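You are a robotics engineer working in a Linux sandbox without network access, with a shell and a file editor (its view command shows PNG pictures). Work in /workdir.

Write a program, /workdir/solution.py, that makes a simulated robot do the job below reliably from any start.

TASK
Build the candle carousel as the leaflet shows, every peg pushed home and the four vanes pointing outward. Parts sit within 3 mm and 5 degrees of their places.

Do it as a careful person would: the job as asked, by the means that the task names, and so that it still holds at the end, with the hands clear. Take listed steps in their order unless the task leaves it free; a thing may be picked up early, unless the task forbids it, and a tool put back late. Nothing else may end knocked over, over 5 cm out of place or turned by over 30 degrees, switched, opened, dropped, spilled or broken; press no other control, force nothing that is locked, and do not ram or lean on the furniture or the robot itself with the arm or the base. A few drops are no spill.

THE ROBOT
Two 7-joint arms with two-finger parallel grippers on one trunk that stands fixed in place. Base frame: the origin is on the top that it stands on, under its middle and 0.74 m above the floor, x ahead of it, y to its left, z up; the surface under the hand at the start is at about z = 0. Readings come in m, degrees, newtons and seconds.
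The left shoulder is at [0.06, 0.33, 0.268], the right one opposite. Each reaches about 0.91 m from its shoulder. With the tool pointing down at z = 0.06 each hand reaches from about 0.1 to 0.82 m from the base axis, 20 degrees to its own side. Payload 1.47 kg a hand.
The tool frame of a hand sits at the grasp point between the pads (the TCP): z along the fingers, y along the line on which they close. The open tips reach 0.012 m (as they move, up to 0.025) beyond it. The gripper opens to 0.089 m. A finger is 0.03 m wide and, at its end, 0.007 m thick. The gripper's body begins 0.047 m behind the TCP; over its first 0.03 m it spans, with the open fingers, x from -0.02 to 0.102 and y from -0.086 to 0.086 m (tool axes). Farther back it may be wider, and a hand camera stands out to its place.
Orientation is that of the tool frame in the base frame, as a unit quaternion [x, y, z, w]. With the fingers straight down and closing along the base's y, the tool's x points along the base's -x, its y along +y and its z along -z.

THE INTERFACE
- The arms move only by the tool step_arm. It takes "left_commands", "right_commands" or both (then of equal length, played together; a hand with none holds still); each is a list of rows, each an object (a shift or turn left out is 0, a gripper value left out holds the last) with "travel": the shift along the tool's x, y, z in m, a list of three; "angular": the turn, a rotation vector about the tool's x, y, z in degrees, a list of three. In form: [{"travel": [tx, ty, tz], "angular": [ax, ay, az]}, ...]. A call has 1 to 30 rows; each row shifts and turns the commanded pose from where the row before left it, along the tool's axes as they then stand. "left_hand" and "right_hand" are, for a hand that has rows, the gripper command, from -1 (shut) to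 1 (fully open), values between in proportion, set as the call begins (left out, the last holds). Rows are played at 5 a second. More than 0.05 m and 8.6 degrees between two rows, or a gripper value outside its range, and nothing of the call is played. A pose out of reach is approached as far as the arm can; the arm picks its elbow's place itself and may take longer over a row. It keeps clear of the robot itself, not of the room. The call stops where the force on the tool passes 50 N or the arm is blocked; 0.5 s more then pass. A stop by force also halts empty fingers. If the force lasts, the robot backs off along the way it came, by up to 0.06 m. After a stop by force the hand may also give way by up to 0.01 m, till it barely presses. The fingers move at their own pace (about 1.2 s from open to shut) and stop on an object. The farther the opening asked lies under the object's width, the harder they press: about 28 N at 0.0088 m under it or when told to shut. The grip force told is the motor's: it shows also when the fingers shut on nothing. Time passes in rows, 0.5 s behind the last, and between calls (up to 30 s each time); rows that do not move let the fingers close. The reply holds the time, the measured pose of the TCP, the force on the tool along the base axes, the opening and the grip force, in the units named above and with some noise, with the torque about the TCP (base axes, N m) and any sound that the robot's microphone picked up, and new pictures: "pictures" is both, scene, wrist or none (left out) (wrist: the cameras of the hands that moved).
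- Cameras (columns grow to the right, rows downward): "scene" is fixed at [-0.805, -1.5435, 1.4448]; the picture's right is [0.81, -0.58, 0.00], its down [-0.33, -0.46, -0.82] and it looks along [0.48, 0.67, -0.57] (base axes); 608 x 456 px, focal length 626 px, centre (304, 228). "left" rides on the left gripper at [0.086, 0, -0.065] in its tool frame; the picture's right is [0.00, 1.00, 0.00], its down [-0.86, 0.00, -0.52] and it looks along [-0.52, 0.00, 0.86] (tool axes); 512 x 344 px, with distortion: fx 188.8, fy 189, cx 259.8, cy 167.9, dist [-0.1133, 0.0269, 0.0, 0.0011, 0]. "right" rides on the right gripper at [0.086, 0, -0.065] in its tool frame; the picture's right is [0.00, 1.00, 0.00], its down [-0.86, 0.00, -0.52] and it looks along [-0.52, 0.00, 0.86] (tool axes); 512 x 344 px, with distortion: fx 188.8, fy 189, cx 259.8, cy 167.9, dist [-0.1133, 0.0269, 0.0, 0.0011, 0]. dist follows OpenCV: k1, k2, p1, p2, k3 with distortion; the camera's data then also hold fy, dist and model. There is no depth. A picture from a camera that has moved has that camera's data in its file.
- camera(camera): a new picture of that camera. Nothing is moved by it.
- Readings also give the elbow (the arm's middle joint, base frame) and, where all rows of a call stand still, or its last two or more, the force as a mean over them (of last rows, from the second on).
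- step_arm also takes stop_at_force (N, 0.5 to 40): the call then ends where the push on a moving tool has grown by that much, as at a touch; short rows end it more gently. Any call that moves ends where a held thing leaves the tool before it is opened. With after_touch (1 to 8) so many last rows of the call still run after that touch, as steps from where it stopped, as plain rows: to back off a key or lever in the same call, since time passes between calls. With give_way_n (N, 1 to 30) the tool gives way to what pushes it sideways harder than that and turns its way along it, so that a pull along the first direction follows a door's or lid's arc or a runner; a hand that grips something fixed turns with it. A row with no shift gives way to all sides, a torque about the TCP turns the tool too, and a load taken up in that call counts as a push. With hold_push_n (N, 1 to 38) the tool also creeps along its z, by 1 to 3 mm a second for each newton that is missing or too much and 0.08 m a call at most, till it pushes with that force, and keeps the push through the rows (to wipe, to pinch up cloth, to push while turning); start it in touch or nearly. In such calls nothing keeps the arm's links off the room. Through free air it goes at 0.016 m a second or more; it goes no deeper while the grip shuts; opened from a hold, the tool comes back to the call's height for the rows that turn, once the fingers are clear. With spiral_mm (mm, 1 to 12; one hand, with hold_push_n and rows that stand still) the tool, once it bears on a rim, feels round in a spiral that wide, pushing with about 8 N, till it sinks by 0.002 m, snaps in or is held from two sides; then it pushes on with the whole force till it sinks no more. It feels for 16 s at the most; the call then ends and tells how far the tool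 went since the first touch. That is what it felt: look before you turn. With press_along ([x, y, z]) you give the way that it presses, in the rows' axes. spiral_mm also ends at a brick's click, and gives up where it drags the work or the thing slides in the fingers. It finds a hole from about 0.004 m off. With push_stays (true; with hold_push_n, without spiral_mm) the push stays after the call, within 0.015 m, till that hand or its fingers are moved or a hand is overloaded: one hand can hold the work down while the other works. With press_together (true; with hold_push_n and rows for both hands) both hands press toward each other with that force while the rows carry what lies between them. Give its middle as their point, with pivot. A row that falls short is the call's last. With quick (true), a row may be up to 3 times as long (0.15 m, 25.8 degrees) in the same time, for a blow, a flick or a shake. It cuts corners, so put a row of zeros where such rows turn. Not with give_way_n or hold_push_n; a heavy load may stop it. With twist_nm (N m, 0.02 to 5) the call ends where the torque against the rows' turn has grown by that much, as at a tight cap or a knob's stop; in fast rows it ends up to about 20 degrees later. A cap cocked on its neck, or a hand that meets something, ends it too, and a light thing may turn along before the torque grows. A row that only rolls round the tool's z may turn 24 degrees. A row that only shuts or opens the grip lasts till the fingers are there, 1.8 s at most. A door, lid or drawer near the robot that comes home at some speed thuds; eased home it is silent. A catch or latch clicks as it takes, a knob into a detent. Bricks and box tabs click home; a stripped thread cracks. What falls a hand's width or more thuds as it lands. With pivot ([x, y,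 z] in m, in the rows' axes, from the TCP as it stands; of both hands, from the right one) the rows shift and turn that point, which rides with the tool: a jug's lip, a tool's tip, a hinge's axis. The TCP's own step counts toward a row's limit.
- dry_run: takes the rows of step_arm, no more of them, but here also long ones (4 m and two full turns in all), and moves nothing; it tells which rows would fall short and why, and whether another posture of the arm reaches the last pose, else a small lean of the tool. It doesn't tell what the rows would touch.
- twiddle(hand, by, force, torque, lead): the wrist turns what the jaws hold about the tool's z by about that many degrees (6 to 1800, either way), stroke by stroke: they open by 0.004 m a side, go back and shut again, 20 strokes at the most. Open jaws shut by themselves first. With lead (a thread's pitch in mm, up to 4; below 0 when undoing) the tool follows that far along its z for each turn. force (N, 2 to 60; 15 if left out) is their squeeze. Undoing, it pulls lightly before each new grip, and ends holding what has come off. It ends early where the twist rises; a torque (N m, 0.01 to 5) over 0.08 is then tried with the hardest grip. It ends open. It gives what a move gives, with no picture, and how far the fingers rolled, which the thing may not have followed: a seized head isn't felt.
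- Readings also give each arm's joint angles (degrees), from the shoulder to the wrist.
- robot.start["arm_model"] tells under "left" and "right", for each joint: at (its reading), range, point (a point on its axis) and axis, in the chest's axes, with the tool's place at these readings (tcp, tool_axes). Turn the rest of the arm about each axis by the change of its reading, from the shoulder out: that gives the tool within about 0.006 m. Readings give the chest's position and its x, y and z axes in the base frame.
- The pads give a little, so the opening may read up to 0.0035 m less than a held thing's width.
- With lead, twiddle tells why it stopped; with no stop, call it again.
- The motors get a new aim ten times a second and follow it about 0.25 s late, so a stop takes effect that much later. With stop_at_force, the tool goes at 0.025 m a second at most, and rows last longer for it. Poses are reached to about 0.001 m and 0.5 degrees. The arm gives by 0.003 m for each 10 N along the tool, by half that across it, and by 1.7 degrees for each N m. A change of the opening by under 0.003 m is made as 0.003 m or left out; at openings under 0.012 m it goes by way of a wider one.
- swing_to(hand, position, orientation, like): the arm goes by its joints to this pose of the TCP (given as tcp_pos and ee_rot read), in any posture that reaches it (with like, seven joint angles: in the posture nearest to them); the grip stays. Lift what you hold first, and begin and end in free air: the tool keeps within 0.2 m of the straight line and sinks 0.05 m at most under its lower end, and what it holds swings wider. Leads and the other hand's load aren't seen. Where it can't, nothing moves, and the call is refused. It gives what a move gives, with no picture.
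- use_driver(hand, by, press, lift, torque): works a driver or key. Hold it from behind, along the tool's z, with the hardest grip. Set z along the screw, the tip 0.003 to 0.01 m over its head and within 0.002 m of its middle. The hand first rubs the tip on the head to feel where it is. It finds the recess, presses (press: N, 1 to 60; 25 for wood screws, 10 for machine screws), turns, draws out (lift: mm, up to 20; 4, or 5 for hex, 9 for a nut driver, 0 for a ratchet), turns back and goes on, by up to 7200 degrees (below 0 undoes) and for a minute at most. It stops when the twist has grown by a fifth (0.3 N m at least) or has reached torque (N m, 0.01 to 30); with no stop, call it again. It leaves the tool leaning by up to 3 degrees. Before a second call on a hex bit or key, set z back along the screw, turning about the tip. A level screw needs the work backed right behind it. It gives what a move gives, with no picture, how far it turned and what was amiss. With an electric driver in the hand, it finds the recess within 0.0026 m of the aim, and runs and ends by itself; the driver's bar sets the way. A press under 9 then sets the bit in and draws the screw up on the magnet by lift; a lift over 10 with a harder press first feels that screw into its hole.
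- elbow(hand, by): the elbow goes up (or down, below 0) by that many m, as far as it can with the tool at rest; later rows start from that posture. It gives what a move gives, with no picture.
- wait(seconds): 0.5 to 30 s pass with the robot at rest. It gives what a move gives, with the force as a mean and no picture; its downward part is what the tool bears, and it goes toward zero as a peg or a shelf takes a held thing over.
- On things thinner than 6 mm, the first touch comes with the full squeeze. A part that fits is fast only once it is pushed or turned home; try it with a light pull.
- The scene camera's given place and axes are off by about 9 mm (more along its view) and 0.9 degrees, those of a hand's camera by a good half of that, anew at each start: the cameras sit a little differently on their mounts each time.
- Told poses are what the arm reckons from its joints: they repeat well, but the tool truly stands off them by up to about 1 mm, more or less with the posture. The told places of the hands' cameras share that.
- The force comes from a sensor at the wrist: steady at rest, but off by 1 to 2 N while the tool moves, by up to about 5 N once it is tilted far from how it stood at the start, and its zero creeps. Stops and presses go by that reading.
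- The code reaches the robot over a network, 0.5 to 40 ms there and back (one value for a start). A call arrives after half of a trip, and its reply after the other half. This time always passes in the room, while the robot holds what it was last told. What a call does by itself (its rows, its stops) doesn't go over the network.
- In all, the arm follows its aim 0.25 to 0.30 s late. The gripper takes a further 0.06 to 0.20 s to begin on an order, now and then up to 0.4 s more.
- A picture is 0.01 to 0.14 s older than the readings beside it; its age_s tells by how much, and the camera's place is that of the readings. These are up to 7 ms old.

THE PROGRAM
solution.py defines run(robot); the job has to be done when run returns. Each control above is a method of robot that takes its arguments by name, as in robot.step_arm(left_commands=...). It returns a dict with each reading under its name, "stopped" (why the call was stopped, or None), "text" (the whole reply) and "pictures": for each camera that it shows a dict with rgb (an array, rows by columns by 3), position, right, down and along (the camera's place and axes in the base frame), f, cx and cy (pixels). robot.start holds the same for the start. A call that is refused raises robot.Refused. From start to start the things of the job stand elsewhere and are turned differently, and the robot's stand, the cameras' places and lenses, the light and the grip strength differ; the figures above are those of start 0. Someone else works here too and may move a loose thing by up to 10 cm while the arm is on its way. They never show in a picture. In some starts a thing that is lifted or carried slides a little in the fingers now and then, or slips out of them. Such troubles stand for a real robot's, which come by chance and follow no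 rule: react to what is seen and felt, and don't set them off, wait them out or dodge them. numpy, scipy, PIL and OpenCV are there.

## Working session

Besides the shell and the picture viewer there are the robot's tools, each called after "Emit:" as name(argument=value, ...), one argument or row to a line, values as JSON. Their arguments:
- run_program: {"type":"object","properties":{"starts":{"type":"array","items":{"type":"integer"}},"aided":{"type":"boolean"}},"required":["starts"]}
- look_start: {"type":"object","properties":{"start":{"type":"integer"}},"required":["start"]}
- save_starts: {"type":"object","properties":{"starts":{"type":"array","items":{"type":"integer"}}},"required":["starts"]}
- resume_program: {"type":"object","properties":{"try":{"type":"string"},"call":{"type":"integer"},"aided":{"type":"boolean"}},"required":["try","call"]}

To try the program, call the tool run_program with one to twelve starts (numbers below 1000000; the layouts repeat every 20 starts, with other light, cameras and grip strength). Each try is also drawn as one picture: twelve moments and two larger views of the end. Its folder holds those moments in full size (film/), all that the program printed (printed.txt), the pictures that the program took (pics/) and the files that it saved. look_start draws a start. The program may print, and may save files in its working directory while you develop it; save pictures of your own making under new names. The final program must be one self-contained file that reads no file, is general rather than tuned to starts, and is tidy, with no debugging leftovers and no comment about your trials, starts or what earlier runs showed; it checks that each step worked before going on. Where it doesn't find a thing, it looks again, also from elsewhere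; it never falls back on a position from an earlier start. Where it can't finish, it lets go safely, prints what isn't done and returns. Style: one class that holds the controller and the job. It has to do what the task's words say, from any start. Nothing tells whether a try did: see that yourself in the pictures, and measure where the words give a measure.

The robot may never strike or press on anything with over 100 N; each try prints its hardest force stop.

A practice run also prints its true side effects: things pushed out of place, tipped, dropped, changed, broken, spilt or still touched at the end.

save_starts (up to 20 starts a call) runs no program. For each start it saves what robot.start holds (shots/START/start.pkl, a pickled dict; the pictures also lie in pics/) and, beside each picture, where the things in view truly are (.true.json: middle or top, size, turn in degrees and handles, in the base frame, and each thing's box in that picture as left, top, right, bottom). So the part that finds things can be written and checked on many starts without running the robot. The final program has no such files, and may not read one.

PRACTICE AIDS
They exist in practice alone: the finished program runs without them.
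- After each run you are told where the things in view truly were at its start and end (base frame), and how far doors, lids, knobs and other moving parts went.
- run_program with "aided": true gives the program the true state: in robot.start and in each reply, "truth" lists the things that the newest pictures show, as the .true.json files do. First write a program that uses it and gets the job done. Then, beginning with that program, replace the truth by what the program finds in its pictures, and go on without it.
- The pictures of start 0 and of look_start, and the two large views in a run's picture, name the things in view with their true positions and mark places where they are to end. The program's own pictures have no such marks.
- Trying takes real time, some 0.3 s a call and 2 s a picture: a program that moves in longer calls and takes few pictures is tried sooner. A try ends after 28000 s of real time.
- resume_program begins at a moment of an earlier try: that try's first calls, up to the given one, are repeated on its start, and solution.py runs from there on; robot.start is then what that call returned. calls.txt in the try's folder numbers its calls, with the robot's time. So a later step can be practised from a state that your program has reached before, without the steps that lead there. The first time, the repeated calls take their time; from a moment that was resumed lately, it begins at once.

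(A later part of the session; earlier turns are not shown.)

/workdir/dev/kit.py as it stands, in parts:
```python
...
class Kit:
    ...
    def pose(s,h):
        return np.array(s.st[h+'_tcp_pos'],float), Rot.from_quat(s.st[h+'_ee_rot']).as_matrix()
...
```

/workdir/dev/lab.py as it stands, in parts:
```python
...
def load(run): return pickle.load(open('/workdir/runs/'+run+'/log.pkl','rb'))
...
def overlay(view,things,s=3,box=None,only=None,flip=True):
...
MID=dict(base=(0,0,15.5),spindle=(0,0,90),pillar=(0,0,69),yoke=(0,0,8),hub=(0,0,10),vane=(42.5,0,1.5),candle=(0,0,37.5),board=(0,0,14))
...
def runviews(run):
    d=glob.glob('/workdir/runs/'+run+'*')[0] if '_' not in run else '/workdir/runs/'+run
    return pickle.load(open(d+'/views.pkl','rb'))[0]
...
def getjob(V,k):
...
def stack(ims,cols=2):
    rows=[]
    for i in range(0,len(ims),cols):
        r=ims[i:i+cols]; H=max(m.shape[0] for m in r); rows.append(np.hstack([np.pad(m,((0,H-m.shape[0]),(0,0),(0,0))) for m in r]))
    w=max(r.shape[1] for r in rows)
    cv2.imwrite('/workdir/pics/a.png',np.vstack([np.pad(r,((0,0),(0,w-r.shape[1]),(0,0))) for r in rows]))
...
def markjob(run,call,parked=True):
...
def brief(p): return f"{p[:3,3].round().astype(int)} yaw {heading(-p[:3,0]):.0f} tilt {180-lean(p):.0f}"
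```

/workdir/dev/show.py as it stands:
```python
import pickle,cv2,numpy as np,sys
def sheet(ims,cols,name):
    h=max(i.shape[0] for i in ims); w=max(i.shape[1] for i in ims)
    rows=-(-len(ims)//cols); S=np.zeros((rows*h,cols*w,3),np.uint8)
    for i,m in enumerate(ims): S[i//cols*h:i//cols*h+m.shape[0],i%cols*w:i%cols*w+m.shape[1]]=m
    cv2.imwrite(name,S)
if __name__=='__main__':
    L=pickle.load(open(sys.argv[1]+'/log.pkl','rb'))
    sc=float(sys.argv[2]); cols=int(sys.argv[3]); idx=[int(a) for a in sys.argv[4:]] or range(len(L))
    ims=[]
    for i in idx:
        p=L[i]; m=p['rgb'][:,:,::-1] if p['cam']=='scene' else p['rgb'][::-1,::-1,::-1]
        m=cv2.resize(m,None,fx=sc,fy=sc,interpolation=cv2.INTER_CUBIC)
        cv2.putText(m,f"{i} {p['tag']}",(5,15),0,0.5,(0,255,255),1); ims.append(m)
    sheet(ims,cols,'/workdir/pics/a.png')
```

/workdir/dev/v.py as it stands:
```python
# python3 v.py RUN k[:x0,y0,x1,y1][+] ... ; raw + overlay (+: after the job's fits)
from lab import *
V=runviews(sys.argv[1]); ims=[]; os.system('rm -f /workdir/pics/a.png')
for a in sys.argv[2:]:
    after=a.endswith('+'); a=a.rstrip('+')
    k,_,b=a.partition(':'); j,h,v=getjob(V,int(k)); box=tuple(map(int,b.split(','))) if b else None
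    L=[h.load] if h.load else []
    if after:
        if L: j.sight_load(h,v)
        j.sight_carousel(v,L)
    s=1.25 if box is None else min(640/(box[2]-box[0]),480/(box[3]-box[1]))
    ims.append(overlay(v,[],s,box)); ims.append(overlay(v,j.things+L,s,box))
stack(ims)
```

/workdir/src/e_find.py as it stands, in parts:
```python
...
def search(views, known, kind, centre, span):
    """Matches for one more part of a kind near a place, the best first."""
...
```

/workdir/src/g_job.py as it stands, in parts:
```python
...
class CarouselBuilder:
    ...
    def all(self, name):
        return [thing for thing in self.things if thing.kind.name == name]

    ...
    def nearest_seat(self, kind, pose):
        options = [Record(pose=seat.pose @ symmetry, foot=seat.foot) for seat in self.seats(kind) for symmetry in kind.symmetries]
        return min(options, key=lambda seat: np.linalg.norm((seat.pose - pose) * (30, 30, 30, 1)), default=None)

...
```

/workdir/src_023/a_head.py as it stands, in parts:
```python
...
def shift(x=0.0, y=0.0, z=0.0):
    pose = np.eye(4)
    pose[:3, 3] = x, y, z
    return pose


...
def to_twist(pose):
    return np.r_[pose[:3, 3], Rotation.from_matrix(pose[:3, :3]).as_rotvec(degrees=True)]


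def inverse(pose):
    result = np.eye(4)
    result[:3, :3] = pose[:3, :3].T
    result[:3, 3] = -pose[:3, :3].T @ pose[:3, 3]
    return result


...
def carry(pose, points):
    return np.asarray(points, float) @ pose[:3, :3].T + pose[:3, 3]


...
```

```bash
cd /workdir; grep -n -B14 -A1 '!!' runs/025_start217/log.txt | cut -c1-420 | sed -n '1,22p'; grep -n '!!\|plan \|set_down\|== \|meeting' runs/025_start217/log.txt | cut -c1-200 | tail -42
```

```text
198- 816.3 106.6   seat [230 -69 234] yaw 131 tilt 30 cost 5.4
199- 826.5 106.8    look 57 right [231 -71 261] yaw 131 tilt 30
200- 826.5 107.1    load vane [211 -49 232] yaw 131 tilt 1.0 err [-0.7  0.2  0.0] true 131/1.0 sc 0.73 n 11 c 0.95 moved [-0.0 -0.0  0.0 -0.0  0.0  0.0]
201- 826.5 107.6    sight base [249 -92  27] yaw -95 tilt 0.1 err [-0.6 -0.9 -0.6] true -94/0.0 sc 0.64 n 151 c 0.90 ; spindle [249 -92 118] yaw -20 tilt 0.2 err [-1.0 -1.0 -0.1] true -139/0.0 sc 0.29 n 6 c 0.88 ; hub [249 -92 193] yaw 40 tilt 0.2 err [-0.6 -0.9  0.2] true -49/0.0 sc 0.88 n 168 c 0.96
202- 829.2 107.7    look 58 right [229 -68 259] yaw 131 tilt 31
203- 829.2 108.3    load vane [210 -46 234] yaw 131 tilt 6.4 err [-0.6 -0.6  3.5] true 131/2.0 sc 0.85 n 10 c 0.97 moved [ 0.0 -0.0  0.9  0.0 -6.3 -0.0]
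204- 829.2 108.8    sight base [250 -91  28] yaw -94 tilt 0.1 err [-0.3 -0.4 -0.1] true -94/0.0 sc 0.60 n 151 c 0.90 ; spindle [249 -92 118] yaw -19 tilt 0.3 err [-0.8 -0.5  0.4] true -139/0.0 sc 0.21 n 5 c 0.88 ; hub [249 -92 194] yaw 40 tilt 0.1 err [-0.6 -0.6  0.7] true -49/0.0 sc 0.91 n 176 c 0.96
205- 832.3 108.9    look 59 right [227 -65 260] yaw 130 tilt 37
206- 832.3 109.3    load vane [211 -45 232] yaw 130 tilt 1.4 err [-0.3  0.6  3.6] true 131/7.0 sc 0.90 n 17 c 0.97 moved [-0.1 -0.0  0.2  0.0 -1.4 -0.0]
207- 832.3 109.7    sight base [250 -91  28] yaw -94 tilt 0.2 err [-0.2 -0.2 -0.4] true -94/0.0 sc 0.58 n 124 c 0.90 ; spindle [250 -91 118] yaw -19 tilt 0.1 err [-0.2 -0.0  0.1] true -139/0.0 sc 0.34 n 6 c 0.88 ; hub [249 -92 193] yaw 40 tilt 0.1 err [-0.7 -0.6  0.4] true -49/0.0 sc 0.92 n 164 c 0.96
208- 850.7 109.8    feed True [5:0.2,-0.0] (0.1,-0.2,10.5|-0.2,-0.0,1.8) (-0.4,0.5,10.4|-0.4,-0.0,5.0) (-0.0,0.6,10.4|-0.4,-0.1,3.4)
209- 851.9 109.8    NOTE heard: thud
210- 856.8 109.9    look 60 right [203 -37 291] yaw 131 tilt 38
211- 856.8 110.3    sight base [249 -91  27] yaw -94 tilt 0.1 err [-0.6 -0.3 -0.5] true -94/0.0 sc 0.59 n 125 c 0.90 ; spindle [249 -91 118] yaw -16 tilt 0.2 err [-0.6 -0.1 -0.0] true -139/0.0 sc 0.59 n 14 c 0.88 ; hub [249 -92 193] yaw 41 tilt 0.2 err [-0.7 -0.7  0.1] true -49/0.0 sc 0.91 n 157 c 0.96
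212: 856.8 110.4   !! seat RuntimeError('the vane is not home')
213- 856.8 110.4  survey
--
302-1237.8 197.9   residual [2.3 0.4]
303-1238.8 197.9  == deliver right call 887
304-1239.6 198.1   look 87 right [379 -51 286] yaw 138 tilt 49
305-1239.6 198.3   load vane [354 -17 293] yaw 137 tilt 49.3 err [-1.2  0.3  1.7] true 137/49.0 sc 0.68 n 33 c 0.97 moved [-0.2  0.1 -0.2 -0.0 -0.1  0.1]
306-1239.6 198.3   seat [ 232 -109  233] yaw -139 tilt 1 cost 2.6
244: 968.7 141.1  == deliver right call 654
255:1004.4 143.2  == pick vane call 682
264:1010.7 183.2   plan ('right', '[ 408 -262   54] yaw 83 tilt 10', 'site', [10.0, 0.0, 6.0], 'w', 12, 32, 'ho', 0, 'cost 34.6') dry 174
269:1076.2 184.4  == deliver right call 762
280:1122.2 186.6  == pick vane call 793
281:1129.7 193.1   plan ('right', '[ 199 -305   46] yaw -59 tilt 16', 'site', [20.0, 0.0, 6.0], 'w', 11.2, 29.2, 'ho', 2, 'cost 59.1') dry 197
286:1159.5 194.2  == deliver right call 829
289:1160.6 195.5   meeting ('[400   0 330] yaw -90 tilt 46', '[395  76 356] yaw -52 tilt 46', 'cost 12.5 50.5')
294:1198.6 196.5  == deliver left call 858
297:1199.4 197.2   meeting ('[330   0 330] yaw 43 tilt 48', '[380 -51 286] yaw 135 tilt 48', 'cost 12.5 27.3')
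303:1238.8 197.9  == deliver right call 887
314:1276.6 200.1  == pick vane call 916
315:1281.4 204.8   plan None dry 231
316:1281.4 204.8  !! pick RuntimeError('no vane is in sight that a hand can take')
343:1336.4 213.1  == pick vane call 954
344:1350.3 217.4   plan None dry 245
345:1350.3 217.4  !! pick RuntimeError('no vane is in sight that a hand can take')
372:1400.9 225.2  == pick vane call 992
373:1415.7 229.5   plan None dry 259
374:1415.7 229.5  !! pick RuntimeError('no vane is in sight that a hand can take')
400:1468.5 237.7  == pick vane call 1030
401:1482.2 242.2   plan None dry 273
402:1482.2 242.2  !! pick RuntimeError('no vane is in sight that a hand can take')
428:1532.4 250.1  == pick vane call 1067
429:1546.3 255.1   plan None dry 287
430:1546.3 255.1  !! pick RuntimeError('no vane is in sight that a hand can take')
456:1599.1 263.4  == pick vane call 1103
457:1612.9 267.1   plan ('right', '[126 -65  42] yaw 164 tilt 13', 'site', [10.0, 0.0, 6.0], 'w', 12, 32, 'ho', 2, 'cost 89.7') dry 301
463:1639.7 268.9  == deliver right call 1132
466:1641.1 272.3   set_down
469:1669.4 272.9  !! deliver RuntimeError('the vane had to be put down')
497:1728.0 290.0  == pick vane call 1178
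498:1752.0 298.7   plan ('left', '[283  67  53] yaw -174 tilt 18', 'site', [0, 0, -8], 'w', 6.6, 24.6, 'ho', 1, 'cost 44.1') dry 332
503:1783.5 300.1  == deliver left call 1215
506:1784.8 301.2   meeting ('[330   0 390] yaw -87 tilt 77', '[330 -58 384] yaw -92 tilt 77', 'cost 31.5 38.4')
512:1824.7 302.0  == deliver right call 1246
526:1860.6 304.8  == pick vane call 1271
527:1867.3 305.3   plan ('left', '[285 -72 231] yaw 41 tilt 19', 'site', [10.0, 0.0, 6.0], 'w', 12, 30, 'ho', 0, 'cost 14.8') dry 352
535:1898.6 309.6  == pick vane call 1298
537:1906.4 310.1   plan ('right', '[ 276 -118  233] yaw -51 tilt 6', 'site', [10.0, 0.0, 6.0], 'w', 12, 30, 'ho', 0, 'cost 11.1') dry 359
542:1928.8 312.5  == deliver right call 1321
556:1958.2 316.2   !! seat RuntimeError('the vane is not home')
```

```bash
cd /workdir; sed -n '255,268p;456,469p;497,556p' runs/025_start217/log.txt | cut -c1-300 | sed 's/; spindle[^;]*;/;/' | sed 's/sight base[^;]*;/sight/'
```

```text
1004.4 143.2  == pick vane call 682
1010.7 168.5    dry left hand would fall short: row 6, 7, 8 (row 6: the arm would meet the other arm; short by 0.116 m and 0.0 degrees; no clear posture reaches the last pose from here; it does with the tool turned by [-15.0, 2.0, -1.0] degrees about
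1010.7 172.8    dry left hand would fall short: row 8, 9, 10 (row 8: the arm would meet the other arm; short by 0.111 m and 0.0 degrees; another posture of the arm reaches the last pose)
1010.7 173.8    dry left hand would fall short: row 7 (row 7: the arm is stretched; short by 0.009 m and 2.0 degrees; another posture of the arm reaches the last pose)
1010.7 177.1    dry left hand would fall short: row 9, 10 (row 9: the arm would meet the robot's body; short by 0.01 m and 0.0 degrees; another posture of the arm reaches the last pose)
1010.7 177.2    dry left hand would fall short: row 6, 7, 8 (row 6: the arm would meet the other arm; short by 0.122 m and 0.0 degrees; no clear posture reaches the last pose from here; it does with the tool turned by [-15.0, 2.0, -1.0] degrees about
1010.7 178.0    dry left hand would fall short: row 8, 9, 10 (row 8: the arm would meet the other arm; short by 0.117 m and 0.0 degrees; no clear posture reaches the last pose from here; it does with the tool turned by [-9.0, 11.0, -5.0] degrees abou
1010.7 183.0    dry left hand would fall short: row 5 (row 5: the arm is stretched; short by 0.02 m and 1.0 degrees; another posture of the arm reaches the last pose)
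1010.7 183.2    dry left hand would fall short: row 5 (row 5: the arm is stretched; short by 0.021 m and 1.0 degrees; another posture of the arm reaches the last pose)
1010.7 183.2   plan ('right', '[ 408 -262   54] yaw 83 tilt 10', 'site', [10.0, 0.0, 6.0], 'w', 12, 32, 'ho', 0, 'cost 34.6') dry 174
1063.6 183.4     look 74 right [ 400 -258  114] yaw 83 tilt 10
1071.9 184.1    took w 11.9 F [0.3 1.0 1.0]
1076.2 184.2   look 75 right [ 407 -259  114] yaw 82 tilt 12
1076.2 184.4   load vane [ 416 -230   86] yaw 81 tilt 11.8 err [ 0.0 -0.3  0.6] true 82/11.0 sc 0.79 n 26 c 0.98 moved [ 0.3  0.4 -1.1 -0.3 -0.4  0.4]
1599.1 263.4  == pick vane call 1103
1612.9 267.1   plan ('right', '[126 -65  42] yaw 164 tilt 13', 'site', [10.0, 0.0, 6.0], 'w', 12, 32, 'ho', 2, 'cost 89.7') dry 301
1621.3 267.2     residual [2.2 0.3]
1626.7 267.3     look 130 right [126 -53 102] yaw 163 tilt 13
1635.4 268.4    took w 11.9 F [0.0 1.2 0.1]
1639.7 268.5   look 131 right [126 -64 102] yaw 163 tilt 15
1639.7 268.9   load vane [163 -78  95] yaw -13 tilt 156.0 err [-0.8 -1.3  0.6] true -12/155.0 sc 0.77 n 152 c 0.96 moved [-0.7  0.4 -1.0  0.0  1.1  0.1]
1639.7 268.9  == deliver right call 1132
1641.1 269.0   look 132 right [126 -64 102] yaw 163 tilt 15
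1641.1 269.5   load vane [163 -78  95] yaw -13 tilt 156.0 err [-0.8 -1.3  0.6] true -12/155.0 sc 0.77 n 154 c 0.96 moved [-0.0 -0.0 -0.0  0.0 -0.0  0.0]
1641.1 272.3   set_down
1666.0 272.9    NOTE stopped in row 9 (right hand): the force on the tool changed by as much as was asked; the commanded pose now lies on the row's line, as far along as the tool got
1666.0 272.9    STOP call 1147 right_tcp_pos=[0.288, 0.065, 0.046] right_ee_rot=[1.0, -0.001, -0.002, 0.0] right_ft_force=[-0.1, 1.1, 0.4] right_moment=[-0.17, -0.02, 0.01] right_gripper_width=0.012 right_joint angles=[93.5, 18.4, -33.1, 130.9, 17.9, 35.0, 47.1] right_elbow=[0.08, -0.194, 0.532]
1669.4 272.9  !! deliver RuntimeError('the vane had to be put down')
1728.0 290.0  == pick vane call 1178
1752.0 298.7   plan ('left', '[283  67  53] yaw -174 tilt 18', 'site', [0, 0, -8], 'w', 6.6, 24.6, 'ho', 1, 'cost 44.1') dry 332
1770.9 298.9     look 141 left [267  74 111] yaw -173 tilt 17
1779.4 299.6    took w 7.3 F [-0.3 -0.8 -1.0]
1783.5 299.7   look 142 left [283  67 113] yaw -174 tilt 18
1783.5 300.1   load vane [328  62  75] yaw 2 tilt 164.9 err [-0.9 -1.0  0.7] true 2/166.0 sc 0.87 n 140 c 0.95 moved [ -0.6   0.3   1.5   0.2 -10.8   0.2]
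1783.5 300.1  == deliver left call 1215
1784.8 300.2   look 143 left [283  66 113] yaw -174 tilt 18
1784.8 300.4   load vane [328  62  75] yaw 2 tilt 164.8 err [-0.8 -1.2  0.6] true 2/166.0 sc 0.87 n 140 c 0.96 moved [ 0.0  0.0  0.1  0.0 -0.0  0.0]
1784.8 301.2   meeting ('[330   0 390] yaw -87 tilt 77', '[330 -58 384] yaw -92 tilt 77', 'cost 31.5 38.4')
1794.5 301.4   look 144 left [330  -1 390] yaw -88 tilt 77
1794.5 301.6   load vane [329 -42 347] yaw -92 tilt 77.3 err [-0.6 -0.5 -0.1] true -93/78.0 sc 0.80 n 140 c 0.92 moved [-0.0 -0.1 -0.2 -0.0  0.1 -0.0]
1804.0 301.9     look 145 right [ 330 -121  398] yaw -91 tilt 77
1814.0 302.0    took w 11.9 F [ 0.3  2.5 -0.3]
1823.7 302.0   residual [2.4 0.1]
1824.7 302.0  == deliver right call 1246
1825.5 302.1   look 146 right [330 -64 384] yaw -94 tilt 79
1825.5 302.3   load vane [330 -43 347] yaw -95 tilt 79.1 err [ 0.1 -2.0  0.1] true -94/78.0 sc 0.80 n 31 c 0.98 moved [ 0.1  0.1 -0.0 -0.1 -0.1  0.1]
1825.5 302.4   seat [234 -72 231] yaw 131 tilt 4 cost 2.9
1834.8 302.5    look 147 right [235 -73 257] yaw 131 tilt 4
1834.8 302.8    load vane [216 -49 227] yaw 131 tilt 4.1 err [-0.4 -0.9  1.1] true 131/4.0 sc 0.74 n 33 c 0.97 moved [-0.1 -0.0 -0.1  0.0 -0.1  0.1]
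1834.8 303.2    sight hub [256 -94 193] yaw -49 tilt 1.0 err [ 0.3 -1.1  0.1] true -50/3.0 sc 0.68 n 97 c 0.75
1837.4 303.3    look 148 right [238 -73 259] yaw 131 tilt 1
1837.4 303.6    load vane [217 -49 231] yaw 131 tilt 1.0 err [-0.3 -0.6  1.6] true 131/2.0 sc 0.67 n 28 c 0.97 moved [-0.1 -0.0 -0.0  0.0  0.0 -0.0]
1837.4 304.0    sight hub [256 -94 193] yaw -49 tilt 1.0 err [ 0.3 -1.0 -0.4] true -50/3.0 sc 0.65 n 107 c 0.75
1854.5 304.1    feed True [0:0.0,-0.2] (-0.2,-0.4,2.5|-0.2,-0.1,1.1) (-0.6,0.0,2.3|-0.4,-0.3,3.8) (-0.6,0.3,2.2|-0.3,-0.2,2.9)
1860.6 304.2    look 149 right [236 -73 294] yaw 132 tilt 1
1860.6 304.7    sight hub [250 -92 193] yaw -49 tilt 0.9 err [-0.4 -1.4 -0.2] true -48/0.0 sc 0.47 n 95 c 0.75
1860.6 304.8   seated vane [210 -47 203] yaw 132 tilt 1.5 err [-0.4 -1.1  0.3] true 132/3.0 sc 0.77 n 93 c 0.96
1860.6 304.8  == pick vane call 1271
1867.3 305.3   plan ('left', '[285 -72 231] yaw 41 tilt 19', 'site', [10.0, 0.0, 6.0], 'w', 12, 30, 'ho', 0, 'cost 14.8') dry 352
1876.6 305.5     look 150 left [302 -61 288] yaw 41 tilt 19
1880.9 307.2     look 151 left [291 -55 289] yaw 42 tilt 18
1891.4 308.7    took w 11.9 F [-0.4 -0.9 -1.1]
1892.7 308.7   NOTE stopped in row 4 (left hand): the force on the tool changed by as much as was asked; the commanded pose now lies on the row's line, as far along as the tool got
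1892.7 308.7   STOP call 1294 left_tcp_pos=[0.278, -0.067, 0.231] left_ee_rot=[-0.351, 0.924, -0.046, -0.143] left_ft_force=[-0.4, -0.7, -0.2] left_moment=[0.06, -0.05, 0.02] left_gripper_width=0.012 left_joint angles=[158.9, -78.7, -68.4, 117.8, -58.4, 89.8, -36.0] left_elbow=[0.342, 0.387, 0.345]
1898.6 308.8   look 152 left [291 -56 288] yaw 42 tilt 17
1898.6 309.4   sight hub [250 -92 193] yaw -49 tilt 0.8 err [-0.2 -0.5  0.2] true -48/1.0 sc 0.50 n 93 c 0.75
1898.6 309.6  == pick vane call 1298
1905.5 309.6   residual [2.2 0.2]
1906.4 310.1   plan ('right', '[ 276 -118  233] yaw -51 tilt 6', 'site', [10.0, 0.0, 6.0], 'w', 12, 30, 'ho', 0, 'cost 11.1') dry 359
1915.6 310.3     look 153 right [ 278 -125  292] yaw -51 tilt 6
1924.5 311.5    took w 11.9 F [ 0.4  1.4 -0.4]
1928.8 311.7   look 154 right [ 275 -119  293] yaw -49 tilt 6
1928.8 312.5   load vane [ 295 -141  266] yaw -49 tilt 7.7 err [ 2.6 -3.8  3.0] true -48/3.0 sc 0.45 n 17 c 0.96 moved [ 0.4  0.0 -5.3  0.0  1.6 -0.0]
1928.8 312.5  == deliver right call 1321
1930.6 312.6   look 155 right [ 275 -119  293] yaw -49 tilt 6
1930.6 312.9   load vane [ 295 -141  266] yaw -49 tilt 7.8 err [ 2.6 -3.9  3.0] true -48/3.0 sc 0.46 n 17 c 0.96 moved [-0.0  0.0 -0.0 -0.0  0.0 -0.0]
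1930.6 312.9   seat [ 269 -113  227] yaw -49 tilt 1 cost 23.8
1933.9 313.0    look 156 right [ 268 -113  252] yaw -49 tilt 1
1933.9 313.6    load vane [ 289 -137  224] yaw -49 tilt 5.7 err [ 2.5 -4.0 -1.8] true -49/5.0 sc 0.75 n 30 c 0.97 moved [ 0.7  0.1  8.8 -0.1 -6.4  0.2]
1933.9 314.3    sight hub [250 -91 193] yaw -50 tilt 0.8 err [ 0.2 -0.5  0.2] true -49/1.0 sc 0.56 n 98 c 0.75
1937.3 314.4    look 157 right [ 270 -116  262] yaw -50 tilt 4
1937.3 314.7    load vane [ 289 -138  231] yaw -50 tilt 0.9 err [ 1.8 -3.5 -1.6] true -50/1.0 sc 0.74 n 31 c 0.97 moved [ 0.1  0.0  0.0  0.0 -0.0  0.1]
1937.3 315.3    sight hub [250 -91 193] yaw -50 tilt 1.5 err [-0.0 -0.5  0.1] true -49/1.0 sc 0.65 n 117 c 0.75
1952.3 315.4    feed True [1:-0.0,0.2] (-0.0,-0.1,10.3|-0.3,0.2,2.8) (-0.0,-0.5,10.1|-0.6,0.2,6.6) (-0.3,-0.5,10.1|-0.4,0.1,3.0)
1953.3 315.4    NOTE heard: thud
1958.2 315.5    look 158 right [ 271 -120  304] yaw -50 tilt 4
1958.2 316.1    sight hub [250 -92 193] yaw -50 tilt 0.7 err [ 0.6 -0.6  0.4] true -49/1.0 sc 0.78 n 63 c 0.75
1958.2 316.2   !! seat RuntimeError('the vane is not home')
```

```bash
cd /workdir; cat > dev/fh.py <<'E'
import re,glob,sys,collections
acc=collections.defaultdict(list)
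for f in sorted(sum((glob.glob(f'/workdir/runs/{r}*/log.txt') for r in sys.argv[1:]),[])):
    kind=None
    for l in open(f):
        m=re.search(r' load (\w+) ',l)
        if m: kind=m[1]
        if 'feed True' in l:
            p=re.findall(r'\(([-\d.]+),([-\d.]+),([-\d.]+)\|([-\d.]+),([-\d.]+),([-\d.]+)\)',l)
            if p and float(p[-1][5])>1: acc[kind].append((float(p[-1][2]),f.split('/')[3][:3]+'_'+f.split('start')[1].split('/')[0]))
for k,v in acc.items():
    v.sort(); print(k,len(v),'median',v[len(v)//2][0],'low',v[0],'top',v[-7:])
E
python3 dev/fh.py 021 022 025
```

```text
spindle 30 median 0.4 low (-0.4, '021_211') top [(0.7, '021_218'), (0.7, '025_202'), (0.7, '025_307'), (0.8, '025_204'), (0.8, '025_302'), (0.9, '022_202'), (0.9, '025_212')]
pillar 58 median 0.4 low (-1.0, '022_208') top [(0.9, '022_216'), (0.9, '025_305'), (1.1, '021_202'), (1.2, '021_211'), (1.2, '025_212'), (1.4, '021_212'), (1.5, '022_209')]
yoke 30 median 1.1 low (0.3, '022_202') top [(1.4, '025_212'), (1.5, '022_200'), (1.5, '025_208'), (1.7, '022_204'), (1.7, '025_202'), (2.2, '021_209'), (2.6, '021_202')]
candle 117 median -0.2 low (-1.3, '022_208') top [(1.2, '022_213'), (1.4, '022_208'), (1.6, '021_202'), (2.0, '022_213'), (2.3, '022_208'), (2.4, '022_208'), (2.5, '022_213')]
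hub 30 median 1.5 low (0.5, '022_202') top [(7.1, '021_219'), (7.6, '025_213'), (7.6, '025_305'), (7.9, '022_216'), (8.0, '025_217'), (8.7, '021_211'), (9.6, '021_212')]
vane 106 median -0.0 low (-4.1, '022_208') top [(2.0, '025_212'), (2.2, '025_217'), (2.3, '021_200'), (4.4, '022_204'), (4.8, '022_209'), (10.1, '025_217'), (10.4, '025_217')]
```

```bash
cd /workdir; sed -n '430,497p' runs/025_start217/log.txt | grep -v 'candle\|board\|look\|resid' | cut -c1-200; sed -n '1140,1152p' runs/025_start217/calls.txt
```

```text
1546.3 255.1  !! pick RuntimeError('no vane is in sight that a hand can take')
1546.3 255.1  survey
1599.1 263.4  mounts [-1.2  1.4  7.0  0.1  0.7 -0.5] [  1.7   1.7 -17.6  -0.3  -0.7  -0.1] told [0.0 0.0 0.0] [-1.7  0.0  4.0]
1599.1 263.4     base [250 -92  28] yaw -94 tilt 0.2 err [-0.3 -0.9  0.1] true -94/0.0 sc 0.63 n 1596 c 0.76 
1599.1 263.4     spindle [250 -93 119] yaw -19 tilt 0.8 err [ 0.1 -1.8  0.7] true -139/0.0 sc 0.77 n 39 c 0.88 HOME
1599.1 263.4     pillar [253 -41 100] yaw 116 tilt 0.7 err [ 0.3 -0.4  1.9] true 26/0.0 sc 0.79 n 111 c 0.96 HOME
1599.1 263.4     pillar [ 246 -142  100] yaw -64 tilt 0.8 err [ 0.4 -1.1  2.0] true -154/0.0 sc 0.80 n 75 c 0.97 HOME
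1599.1 263.4     yoke [250 -92 163] yaw -94 tilt 0.6 err [ 0.1 -0.6  1.8] true -94/0.0 sc 0.81 n 187 c 0.96 HOME
1599.1 263.4     hub [251 -93 194] yaw 41 tilt 1.3 err [ 0.2 -0.5  1.3] true -49/1.0 sc 0.84 n 106 c 0.96 HOME
1599.1 263.4     vane [166 -76  33] yaw -9 tilt 148.1 err [-0.4 -0.8  0.6] true -9/147.0 sc 0.83 n 349 c 0.97 
1599.1 263.4     vane [ 291 -139  205] yaw -50 tilt 4.1 err [-0.1 -0.6  2.5] true -49/3.0 sc 0.72 n 118 c 0.97 HOME
1599.1 263.4     vane [296 -53 204] yaw 41 tilt 4.6 err [-0.6 -0.9  1.0] true 41/3.0 sc 0.92 n 118 c 0.97 HOME
1599.1 263.4     vane [ 205 -132  205] yaw -139 tilt 3.0 err [ 0.2 -1.1  1.5] true -139/3.0 sc 0.71 n 96 c 0.94 HOME
1599.1 263.4  == pick vane call 1103
1612.9 267.1   plan ('right', '[126 -65  42] yaw 164 tilt 13', 'site', [10.0, 0.0, 6.0], 'w', 12, 32, 'ho', 2, 'cost 89.7') dry 301
1635.4 268.4    took w 11.9 F [0.0 1.2 0.1]
1639.7 268.9   load vane [163 -78  95] yaw -13 tilt 156.0 err [-0.8 -1.3  0.6] true -12/155.0 sc 0.77 n 152 c 0.96 moved [-0.7  0.4 -1.0  0.0  1.1  0.1]
1639.7 268.9  == deliver right call 1132
1641.1 269.5   load vane [163 -78  95] yaw -13 tilt 156.0 err [-0.8 -1.3  0.6] true -12/155.0 sc 0.77 n 154 c 0.96 moved [-0.0 -0.0 -0.0  0.0 -0.0  0.0]
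1641.1 272.3   set_down
1666.0 272.9    NOTE stopped in row 9 (right hand): the force on the tool changed by as much as was asked; the commanded pose now lies on the row's line, as far along as the tool got
1666.0 272.9    STOP call 1147 right_tcp_pos=[0.288, 0.065, 0.046] right_ee_rot=[1.0, -0.001, -0.002, 0.0] right_ft_force=[-0.1, 1.1, 0.4] right_moment=[-0.17, -0.02, 0.01] right_gripper_width=0.012 r
1669.4 272.9  !! deliver RuntimeError('the vane had to be put down')
1672.8 272.9  survey
1728.0 280.6   unconvincing hub [254 -94 194] yaw 44 tilt 2.5 err [-1.7 -0.8  0.6] true -50/3.0 sc 0.34 n 418 c 0.80
1728.0 281.1   unconvincing vane [298 -52 204] yaw 42 tilt 5.0 err [-4.6  2.2  2.6] true 40/5.0 sc 0.19 n 514 c 0.78
1728.0 290.0  mounts [-1.2  1.4  7.0  0.1  0.7 -0.5] [  1.7   1.7 -17.6  -0.3  -0.7  -0.1] told [0.0 0.0 0.0] [-1.7  0.0  4.0]
1728.0 290.0     base [249 -92  28] yaw -94 tilt 0.1 err [-0.5 -1.0 -0.2] true -94/0.0 sc 0.62 n 1712 c 0.80 
1728.0 290.0     spindle [253 -93 118] yaw -20 tilt 2.5 err [-0.3 -1.1  0.5] true -140/2.0 sc 0.77 n 39 c 0.88 HOME
1728.0 290.0     pillar [255 -42 100] yaw 116 tilt 2.2 err [-0.8 -0.1  1.7] true 26/2.0 sc 0.79 n 111 c 0.96 HOME
1728.0 290.0     pillar [ 248 -142  100] yaw -64 tilt 1.8 err [-1.1 -0.2  1.9] true -154/2.0 sc 0.80 n 75 c 0.97 HOME
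1728.0 290.0     yoke [255 -93 162] yaw -94 tilt 1.6 err [-0.4 -0.9  1.2] true -94/2.0 sc 0.81 n 187 c 0.96 HOME
1728.0 290.0     vane [ 296 -140  202] yaw -51 tilt 5.5 err [-0.5 -1.0  2.0] true -50/5.0 sc 0.72 n 118 c 0.97 
1728.0 290.0     vane [ 210 -132  205] yaw -137 tilt 1.9 err [ 0.1 -0.3  1.0] true -140/3.0 sc 0.71 n 96 c 0.94 HOME
1728.0 290.0     hub [256 -94 193] yaw -49 tilt 4.3 err [-0.3 -0.8  0.5] true -50/3.0 sc 0.43 n 597 c 0.75 HOME
1728.0 290.0     vane [303 -55 202] yaw 40 tilt 4.6 err [ 0.3 -0.8  0.7] true 40/5.0 sc 0.78 n 465 c 0.98 
1728.0 290.0     vane [331  65  24] yaw 4 tilt 170.3 err [-0.3 -1.5  0.8] true 4/168.0 sc 0.87 n 375 c 0.97 
1728.0 290.0  == pick vane call 1178
1140 1642.4 s dry_run
1141 1645.0 s dry_run
1142 1647.1 s step_arm
1143 1649.1 s step_arm
1144 1650.5 s step_arm
1145 1657.1 s step_arm
1146 1663.6 s step_arm
1147 1666.0 s step_arm
1148 1667.0 s step_arm
1149 1669.4 s step_arm
1150 1669.4 s dry_run
1151 1672.8 s step_arm
1152 1674.6 s step_arm
```

```bash
cd /workdir/dev; timeout 200 python3 v.py 025_start217 58 60 131 153
```

```text
(no output)
```

View /workdir/pics/a.png

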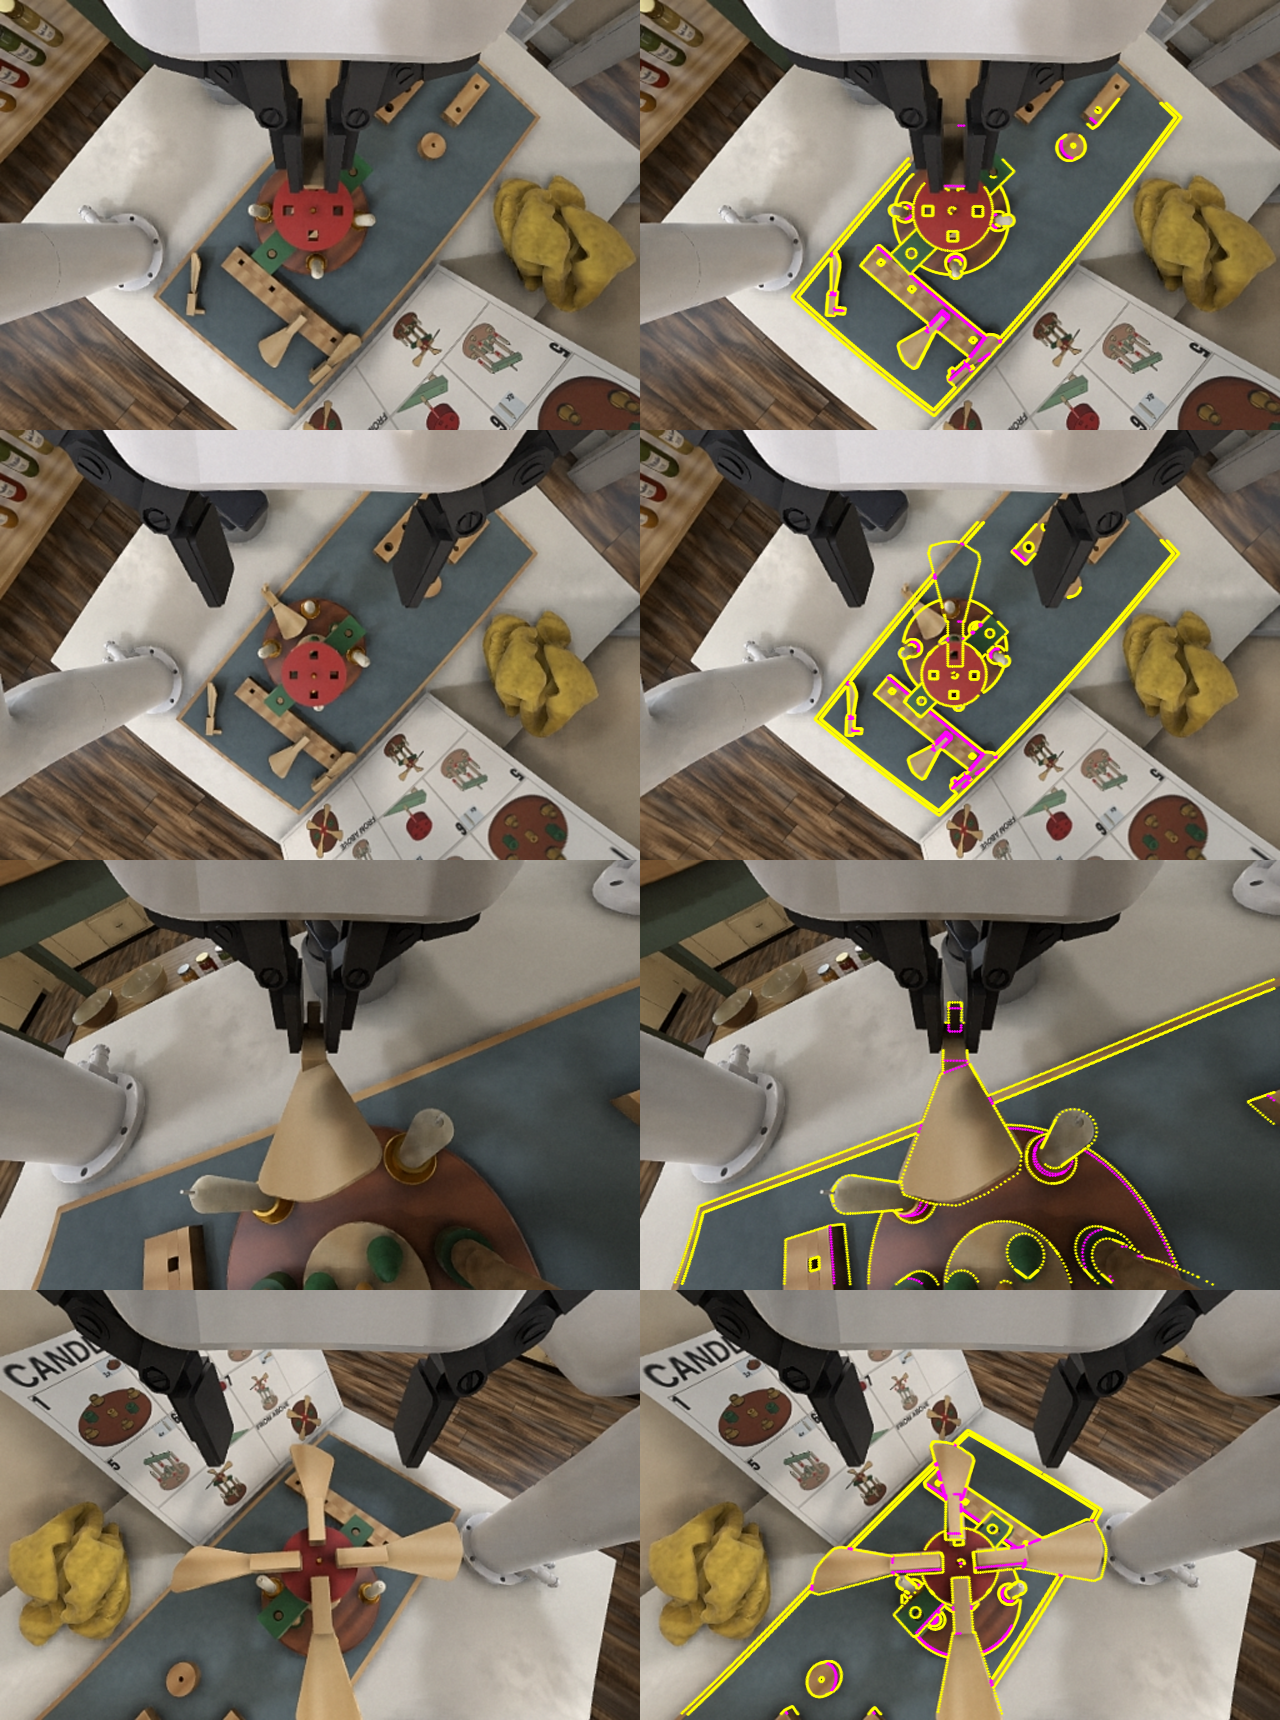

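```bash
cd /workdir; for r in 208 212 302 304 305; do echo "#### $r"; grep -B7 '!!' runs/025_start$r/log.txt | grep -v 'residual\|NOTE stopped' | cut -c1-330 | sed 's/left_ee_rot[^]]*]//; s/left_joint.*//; s/; spindle[^;]*//'; done
```

```text
#### 208
 276.7  47.3   seated pillar [325  75  99] yaw 105 tilt 0.1 err [-0.0 -0.2  0.7] true 15/0.0 sc 0.67 n 103 c 0.95
 276.7  47.3  == pick yoke call 169
 284.8  47.9   plan ('left', '[445 214  40] yaw 90 tilt 1', 'site', [0, 0, 8], 'w', 24, 42, 'ho', 0, 'cost 6.0') dry 23
 295.8  48.0     look 23 left [445 212 101] yaw 90 tilt 1
 301.8  48.2     STOP call 185 left_tcp_pos=[0.445, 0.214, 0.052]  left_ft_force=[0.1, -0.1, 0.9] left_moment=[-0.07, 0.05, 0.0] left_gripper_width=0.043 
 301.8  48.2    !! take RuntimeError("the left arm: stopped in row 6 (left hand): the force on the tool changed by as much as was asked; the commanded pose now lies on the row's line, as far along as the tool got")
--
 659.1  85.9    sight base [325  24  28] yaw 90 tilt 0.3 err [-0.1 -1.2  0.0] true -90/0.0 sc 0.54 n 331 c 0.85 
 659.1  86.0   seated candle [377  68  66] yaw -60 tilt 0.7 err [-0.4 -0.5  0.4] true -151/0.0 sc 0.74 n 41 c 0.91
 659.1  86.0  == pick candle call 428
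 665.9  90.1   plan ('left', '[279 258  84] yaw -90 tilt 15', 'site', [0, 0, 56], 'w', 14, 32, 'ho', 0, 'cost 5.2') dry 62
 681.4  90.2     look 47 left [278 275 141] yaw -90 tilt 15
 690.6  90.3    took w 14.1 F [0.0 0.3 0.0]
 694.7  90.4   look 48 left [280 257 144] yaw -90 tilt 15
 694.7  91.2   !! sight_load RuntimeError('the candle is not seen in the fingers')
#### 212
1072.4 109.8    sight base [324  24  28] yaw -90 tilt 0.2 err [-0.8 -1.2 -0.4] true -90/0.0 sc 0.60 n 138 c 0.89 ; hub [325  23 193] yaw 136 tilt 0.5 err [-0.4 -1.2  0.3] true 136/1.0 sc 0.76 n 115 c 0.96
1072.4 109.9   seated vane [368 -20 203] yaw -44 tilt 2.5 err [ 0.0 -1.6 -0.0] true -44/3.0 sc 0.80 n 91 c 0.97
1072.4 109.9  == pick vane call 794
1078.7 112.1   plan ('right', '[ 168 -218   46] yaw -59 tilt 44', 'site', [70.0, -10.0, 1.0], 'w', 1.6, 19.6, 'ho', 1, 'cost 41.2') dry 124
1092.2 112.2     look 75 right [ 208 -214   88] yaw -59 tilt 45
1101.7 112.9    took w 2.3 F [0.6 0.2 0.4]
1105.7 113.0   look 76 right [ 167 -218  106] yaw -58 tilt 43
1105.7 113.4   !! sight_load RuntimeError('the vane is not seen in the fingers')
#### 302
 294.5  40.4   load yoke [444 216  80] yaw 89 tilt 0.9 err [-0.8  0.7  0.0] true -90/0.0 sc 0.82 n 179 c 0.98 moved [ 0.3  0.5 -0.2  0.2  0.1  0.3]
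 294.5  40.4  == deliver left call 183
 295.7  40.6   look 25 left [445 216 100] yaw 90 tilt 1
 295.7  40.8   load yoke [444 216  80] yaw 89 tilt 0.9 err [-0.8  0.7  0.0] true -90/0.0 sc 0.81 n 179 c 0.98 moved [ 0.0 -0.0 -0.0 -0.0  0.0 -0.0]
 295.7  40.9   seat [295 -15 181] yaw 103 tilt 1 cost 1.5
 299.3  40.9    NOTE heard: thud | stopped in row 4 (left hand): the held thing left the tool; the commanded pose is now the measured one
 299.3  40.9    STOP call 187 left_tcp_pos=[0.372, 0.117, 0.274]  left_ft_force=[0.6, 0.4, -0.4] left_moment=[-0.07, 0.11, 0.01] left_gripper_width=0.0 
 299.3  40.9   !! seat RuntimeError('the left arm: stopped in row 4 (left hand): the held thing left the tool; the commanded pose is now the measured one')
#### 304
 266.1  49.4    sight base [326  26  28] yaw 90 tilt 0.3 err [ 1.1  0.6 -0.4] true -90/0.0 sc 0.59 n 383 c 0.87 
 266.1  49.6   seated pillar [326  75  98] yaw 90 tilt 0.3 err [1.2 0.3 0.4] true -1/0.0 sc 0.75 n 116 c 0.95
 266.1  49.6  == pick yoke call 166
 274.1  50.6   plan ('left', '[461 183  41] yaw 75 tilt 0', 'site', [0, 0, 8], 'w', 24, 42, 'ho', 0, 'cost 7.1') dry 26
 283.9  50.8     look 23 left [462 183 101] yaw 75 tilt 0
 289.5  51.0     STOP call 186 left_tcp_pos=[0.46, 0.182, 0.052]  left_ft_force=[-0.3, -1.3, 0.6] left_moment=[0.17, -0.06, 0.0] left_gripper_width=0.042 
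 289.5  51.0    !! take RuntimeError("the left arm: stopped in row 5 (left hand): the force on the tool changed by as much as was asked; the commanded pose now lies on the row's line, as far along as the tool got")
#### 305
 301.8  42.9   load yoke [445 216  83] yaw -90 tilt 0.9 err [0.6 1.1 1.6] true -90/0.0 sc 0.85 n 183 c 0.97 moved [ 0.1  0.4 -1.8  0.1  0.5 -0.0]
 301.8  42.9  == deliver left call 190
 303.0  43.0   look 25 left [445 216 101] yaw 90 tilt 1
 303.0  43.3   load yoke [445 216  83] yaw -90 tilt 0.9 err [0.6 1.1 1.6] true -90/0.0 sc 0.84 n 183 c 0.98 moved [ 0.0 -0.0  0.0  0.0  0.0  0.0]
 303.0  43.4   seat [326  25 180] yaw 90 tilt 1 cost 1.6
 306.6  43.4    NOTE heard: thud | stopped in row 4 (left hand): the held thing left the tool; the commanded pose is now the measured one
 306.6  43.4    STOP call 194 left_tcp_pos=[0.38, 0.134, 0.273]  left_ft_force=[-0.5, -0.1, 0.8] left_moment=[0.02, -0.06, 0.0] left_gripper_width=0.0 
 306.6  43.4   !! seat RuntimeError('the left arm: stopped in row 4 (left hand): the held thing left the tool; the commanded pose is now the measured one')
--
 352.2  57.4  == pick yoke call 216
 372.3  58.7   plan ('left', '[421 196  41] yaw -90 tilt 1', 'site', [0, 0, 8], 'w', 24, 42, 'ho', 0, 'cost 10.6') dry 40
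 384.7  58.8     look 34 left [423 198 101] yaw -90 tilt 1
 392.5  59.0    took w 24.0 F [-0.0 -0.1  0.4]
 395.7  59.0   STOP call 242 left_tcp_pos=[0.422, 0.196, 0.1]  left_ft_force=[-0.1, -0.1, 0.3] left_moment=[0.02, -0.01, 0.0] left_gripper_width=0.0 
 395.7  59.0  !! pick RuntimeError('the left arm: stopped in row 5 (left hand): the held thing left the tool; the commanded pose is now the measured one')
```

```bash
cd /workdir/dev; cat > t3.py <<'E'
from lab import *
j=markjob('025_start217',1178)
hub=j.all('hub')[0]; print(hub.pose)
for t in j.all('vane'):
    seat=j.nearest_seat(t.kind,t.pose); print(t.home,to_twist(shift(*-seat.foot) @ t.pose @ inverse(seat.pose) @ shift(*seat.foot)),t.pose[:3,3],seat.foot)
E
timeout 100 python3 t3.py
```

```text
[[  0.65   0.75  -0.07 256.45]
 [ -0.75   0.66   0.01 -93.95]
 [  0.06   0.05   1.   183.52]
 [  0.     0.     0.     1.  ]]
False [ 1.87  0.06 -0.18  6.02  5.97 -1.42] [ 268.59 -107.22  204.33] [ 266.72 -107.28  204.52]
True [-0.04  1.97  0.44  1.5   5.95  1.62] [ 241.36 -103.53  203.04] [ 241.4 -105.5  202.6]
False [ 2.31 -0.34 -1.3   0.2   8.85 -0.92] [270.82 -82.23 203.03] [268.51 -81.88 204.33]
False [  19.81  144.76 -178.83  159.93   66.43    0.4 ] [288.32  62.87  25.5 ] [268.51 -81.88 204.33]
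```

```bash
cd /workdir; for r in 208 304; do grep 'yoke' runs/025_start$r/log.txt | sed -n 1,6p | cut -c1-160; done; grep -A22 'candle is not seen' runs/025_start208/log.txt | grep candle | cut -c1-160;  grep -A32 'vane is not seen' runs/025_start212/log.txt | grep vane | cut -c1-160; cd dev; cat > t4.py <<'E'
from lab import *
ims=[]
for a in sys.argv[1:]:
    run,k,box=a.split(':'); V=runviews(run); j,h,v=getjob(V,int(k)); box=tuple(map(int,box.split(','))) if box else None
    s=1.25 if box is None else min(640/(box[2]-box[0]),480/(box[3]-box[1]))
    ims+=[overlay(v,[],s,box),overlay(v,j.things+([h.load] if h.load else []),s,box)]
    print([(x['name'],x['centre'],x['yaw'],x['tilt']) for x in v.truth if 'centre' in x and np.linalg.norm(np.array(x['centre'])*1000-h.pose[:3,3])<110],brief(h.pose), h.load and carry(h.pose@h.load.pose,MID[h.load.kind.name]))
stack(ims)
E
timeout 100 python3 t4.py 025_start208:23: 025_start208:48:156,100,356,250 025_start212:76:156,100,356,250
```

```text
  51.1  36.0     yoke [445 214  20] yaw 90 tilt 0.8 err [-0.4 -0.8  0.1] true -90/0.0 sc 0.75 n 446 c 0.95 
 276.7  47.3  == pick yoke call 169
 353.0  56.7   unconvincing yoke [443 215  19] yaw 89 tilt 0.4 err [-25.2 -58.1  -0.8] true -91/0.0 sc 0.22 n 311 c 0.15
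 353.0  58.6   unconvincing yoke [323  23 161] yaw 90 tilt 1.7 err [-144.6 -250.0  140.8] true -91/0.0 sc 0.12 n 545 c 0.05
 353.0  64.1   seen yoke [467 272  21] yaw -91 tilt 0.7 err [-1.1 -1.4  0.6] true -91/0.0 sc 0.81 n 383 c 0.95
 353.0  64.1     yoke [467 272  21] yaw -91 tilt 0.7 err [-1.1 -1.4  0.6] true -91/0.0 sc 0.81 n 383 c 0.95 
  50.4  38.7     yoke [461 183  21] yaw -105 tilt 0.3 err [0.8 0.8 0.6] true 75/0.0 sc 0.82 n 431 c 0.96 
 266.1  49.6  == pick yoke call 166
 337.7  59.4   unconvincing yoke [459 184  19] yaw -102 tilt 3.5 err [ 15.7 -66.4  -0.7] true 76/0.0 sc 0.04 n 371 c 0.07
 337.7  61.6   unconvincing yoke [324  25 161] yaw 90 tilt 1.0 err [-118.8 -224.9  140.9] true 76/0.0 sc 0.12 n 616 c 0.06
 337.7  66.6   seen yoke [444 252  21] yaw -104 tilt 1.7 err [0.9 1.5 0.6] true 76/0.0 sc 0.76 n 439 c 0.94
 337.7  66.6     yoke [444 252  21] yaw -104 tilt 1.7 err [0.9 1.5 0.6] true 76/0.0 sc 0.76 n 439 c 0.94 
 694.7  91.2   !! sight_load RuntimeError('the candle is not seen in the fingers')
 760.6 101.1     candle [280 299  50] yaw -3 tilt 0.3 err [-0.5 -0.9  0.3] true -90/0.0 sc 0.74 n 85 c 0.82 
1105.7 113.4   !! sight_load RuntimeError('the vane is not seen in the fingers')
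1173.5 130.6     vane [281  66 204] yaw 136 tilt 2.6 err [-0.4 -0.5  1.2] true 136/3.0 sc 0.87 n 114 c 0.97 HOME
1173.5 130.6     vane [282 -20 202] yaw -134 tilt 3.7 err [-0.0 -0.0  0.4] true -134/3.0 sc 0.84 n 139 c 0.95 HOME
1173.5 130.6     vane [367 -19 204] yaw -45 tilt 3.7 err [-0.9 -1.0  1.0] true -44/3.0 sc 0.80 n 91 c 0.97 HOME
1173.5 130.6     vane [ 179 -246   18] yaw 138 tilt 82.8 err [-1.0 -0.9  0.3] true 138/83.0 sc 0.70 n 236 c 0.92 
1173.5 130.6  == pick vane call 849
1226.4 135.2   load vane [ 179 -246   79] yaw 138 tilt 81.3 err [-1.0 -0.6  1.2] true 138/82.0 sc 0.82 n 150 c 0.98 moved [-0.3  0.4 -0.5 -0.1  0.1  0.2]
[('yoke bar', [0.445, 0.215, 0.02], -90.0, 0)] [445 212 101] yaw 90 tilt 1 None
[('carousel candle', [0.281, 0.255, 0.109], -90.0, 0), ('carousel candle', [0.28, 0.3, 0.05], -90.0, 0)] [280 257 144] yaw -90 tilt 15 [280.42 252.41 109.65]
[('wooden vane', [0.179, -0.245, 0.078], 139.0, 84)] [ 167 -218  106] yaw -58 tilt 43 [ 177.64 -246.19   77.41]
```

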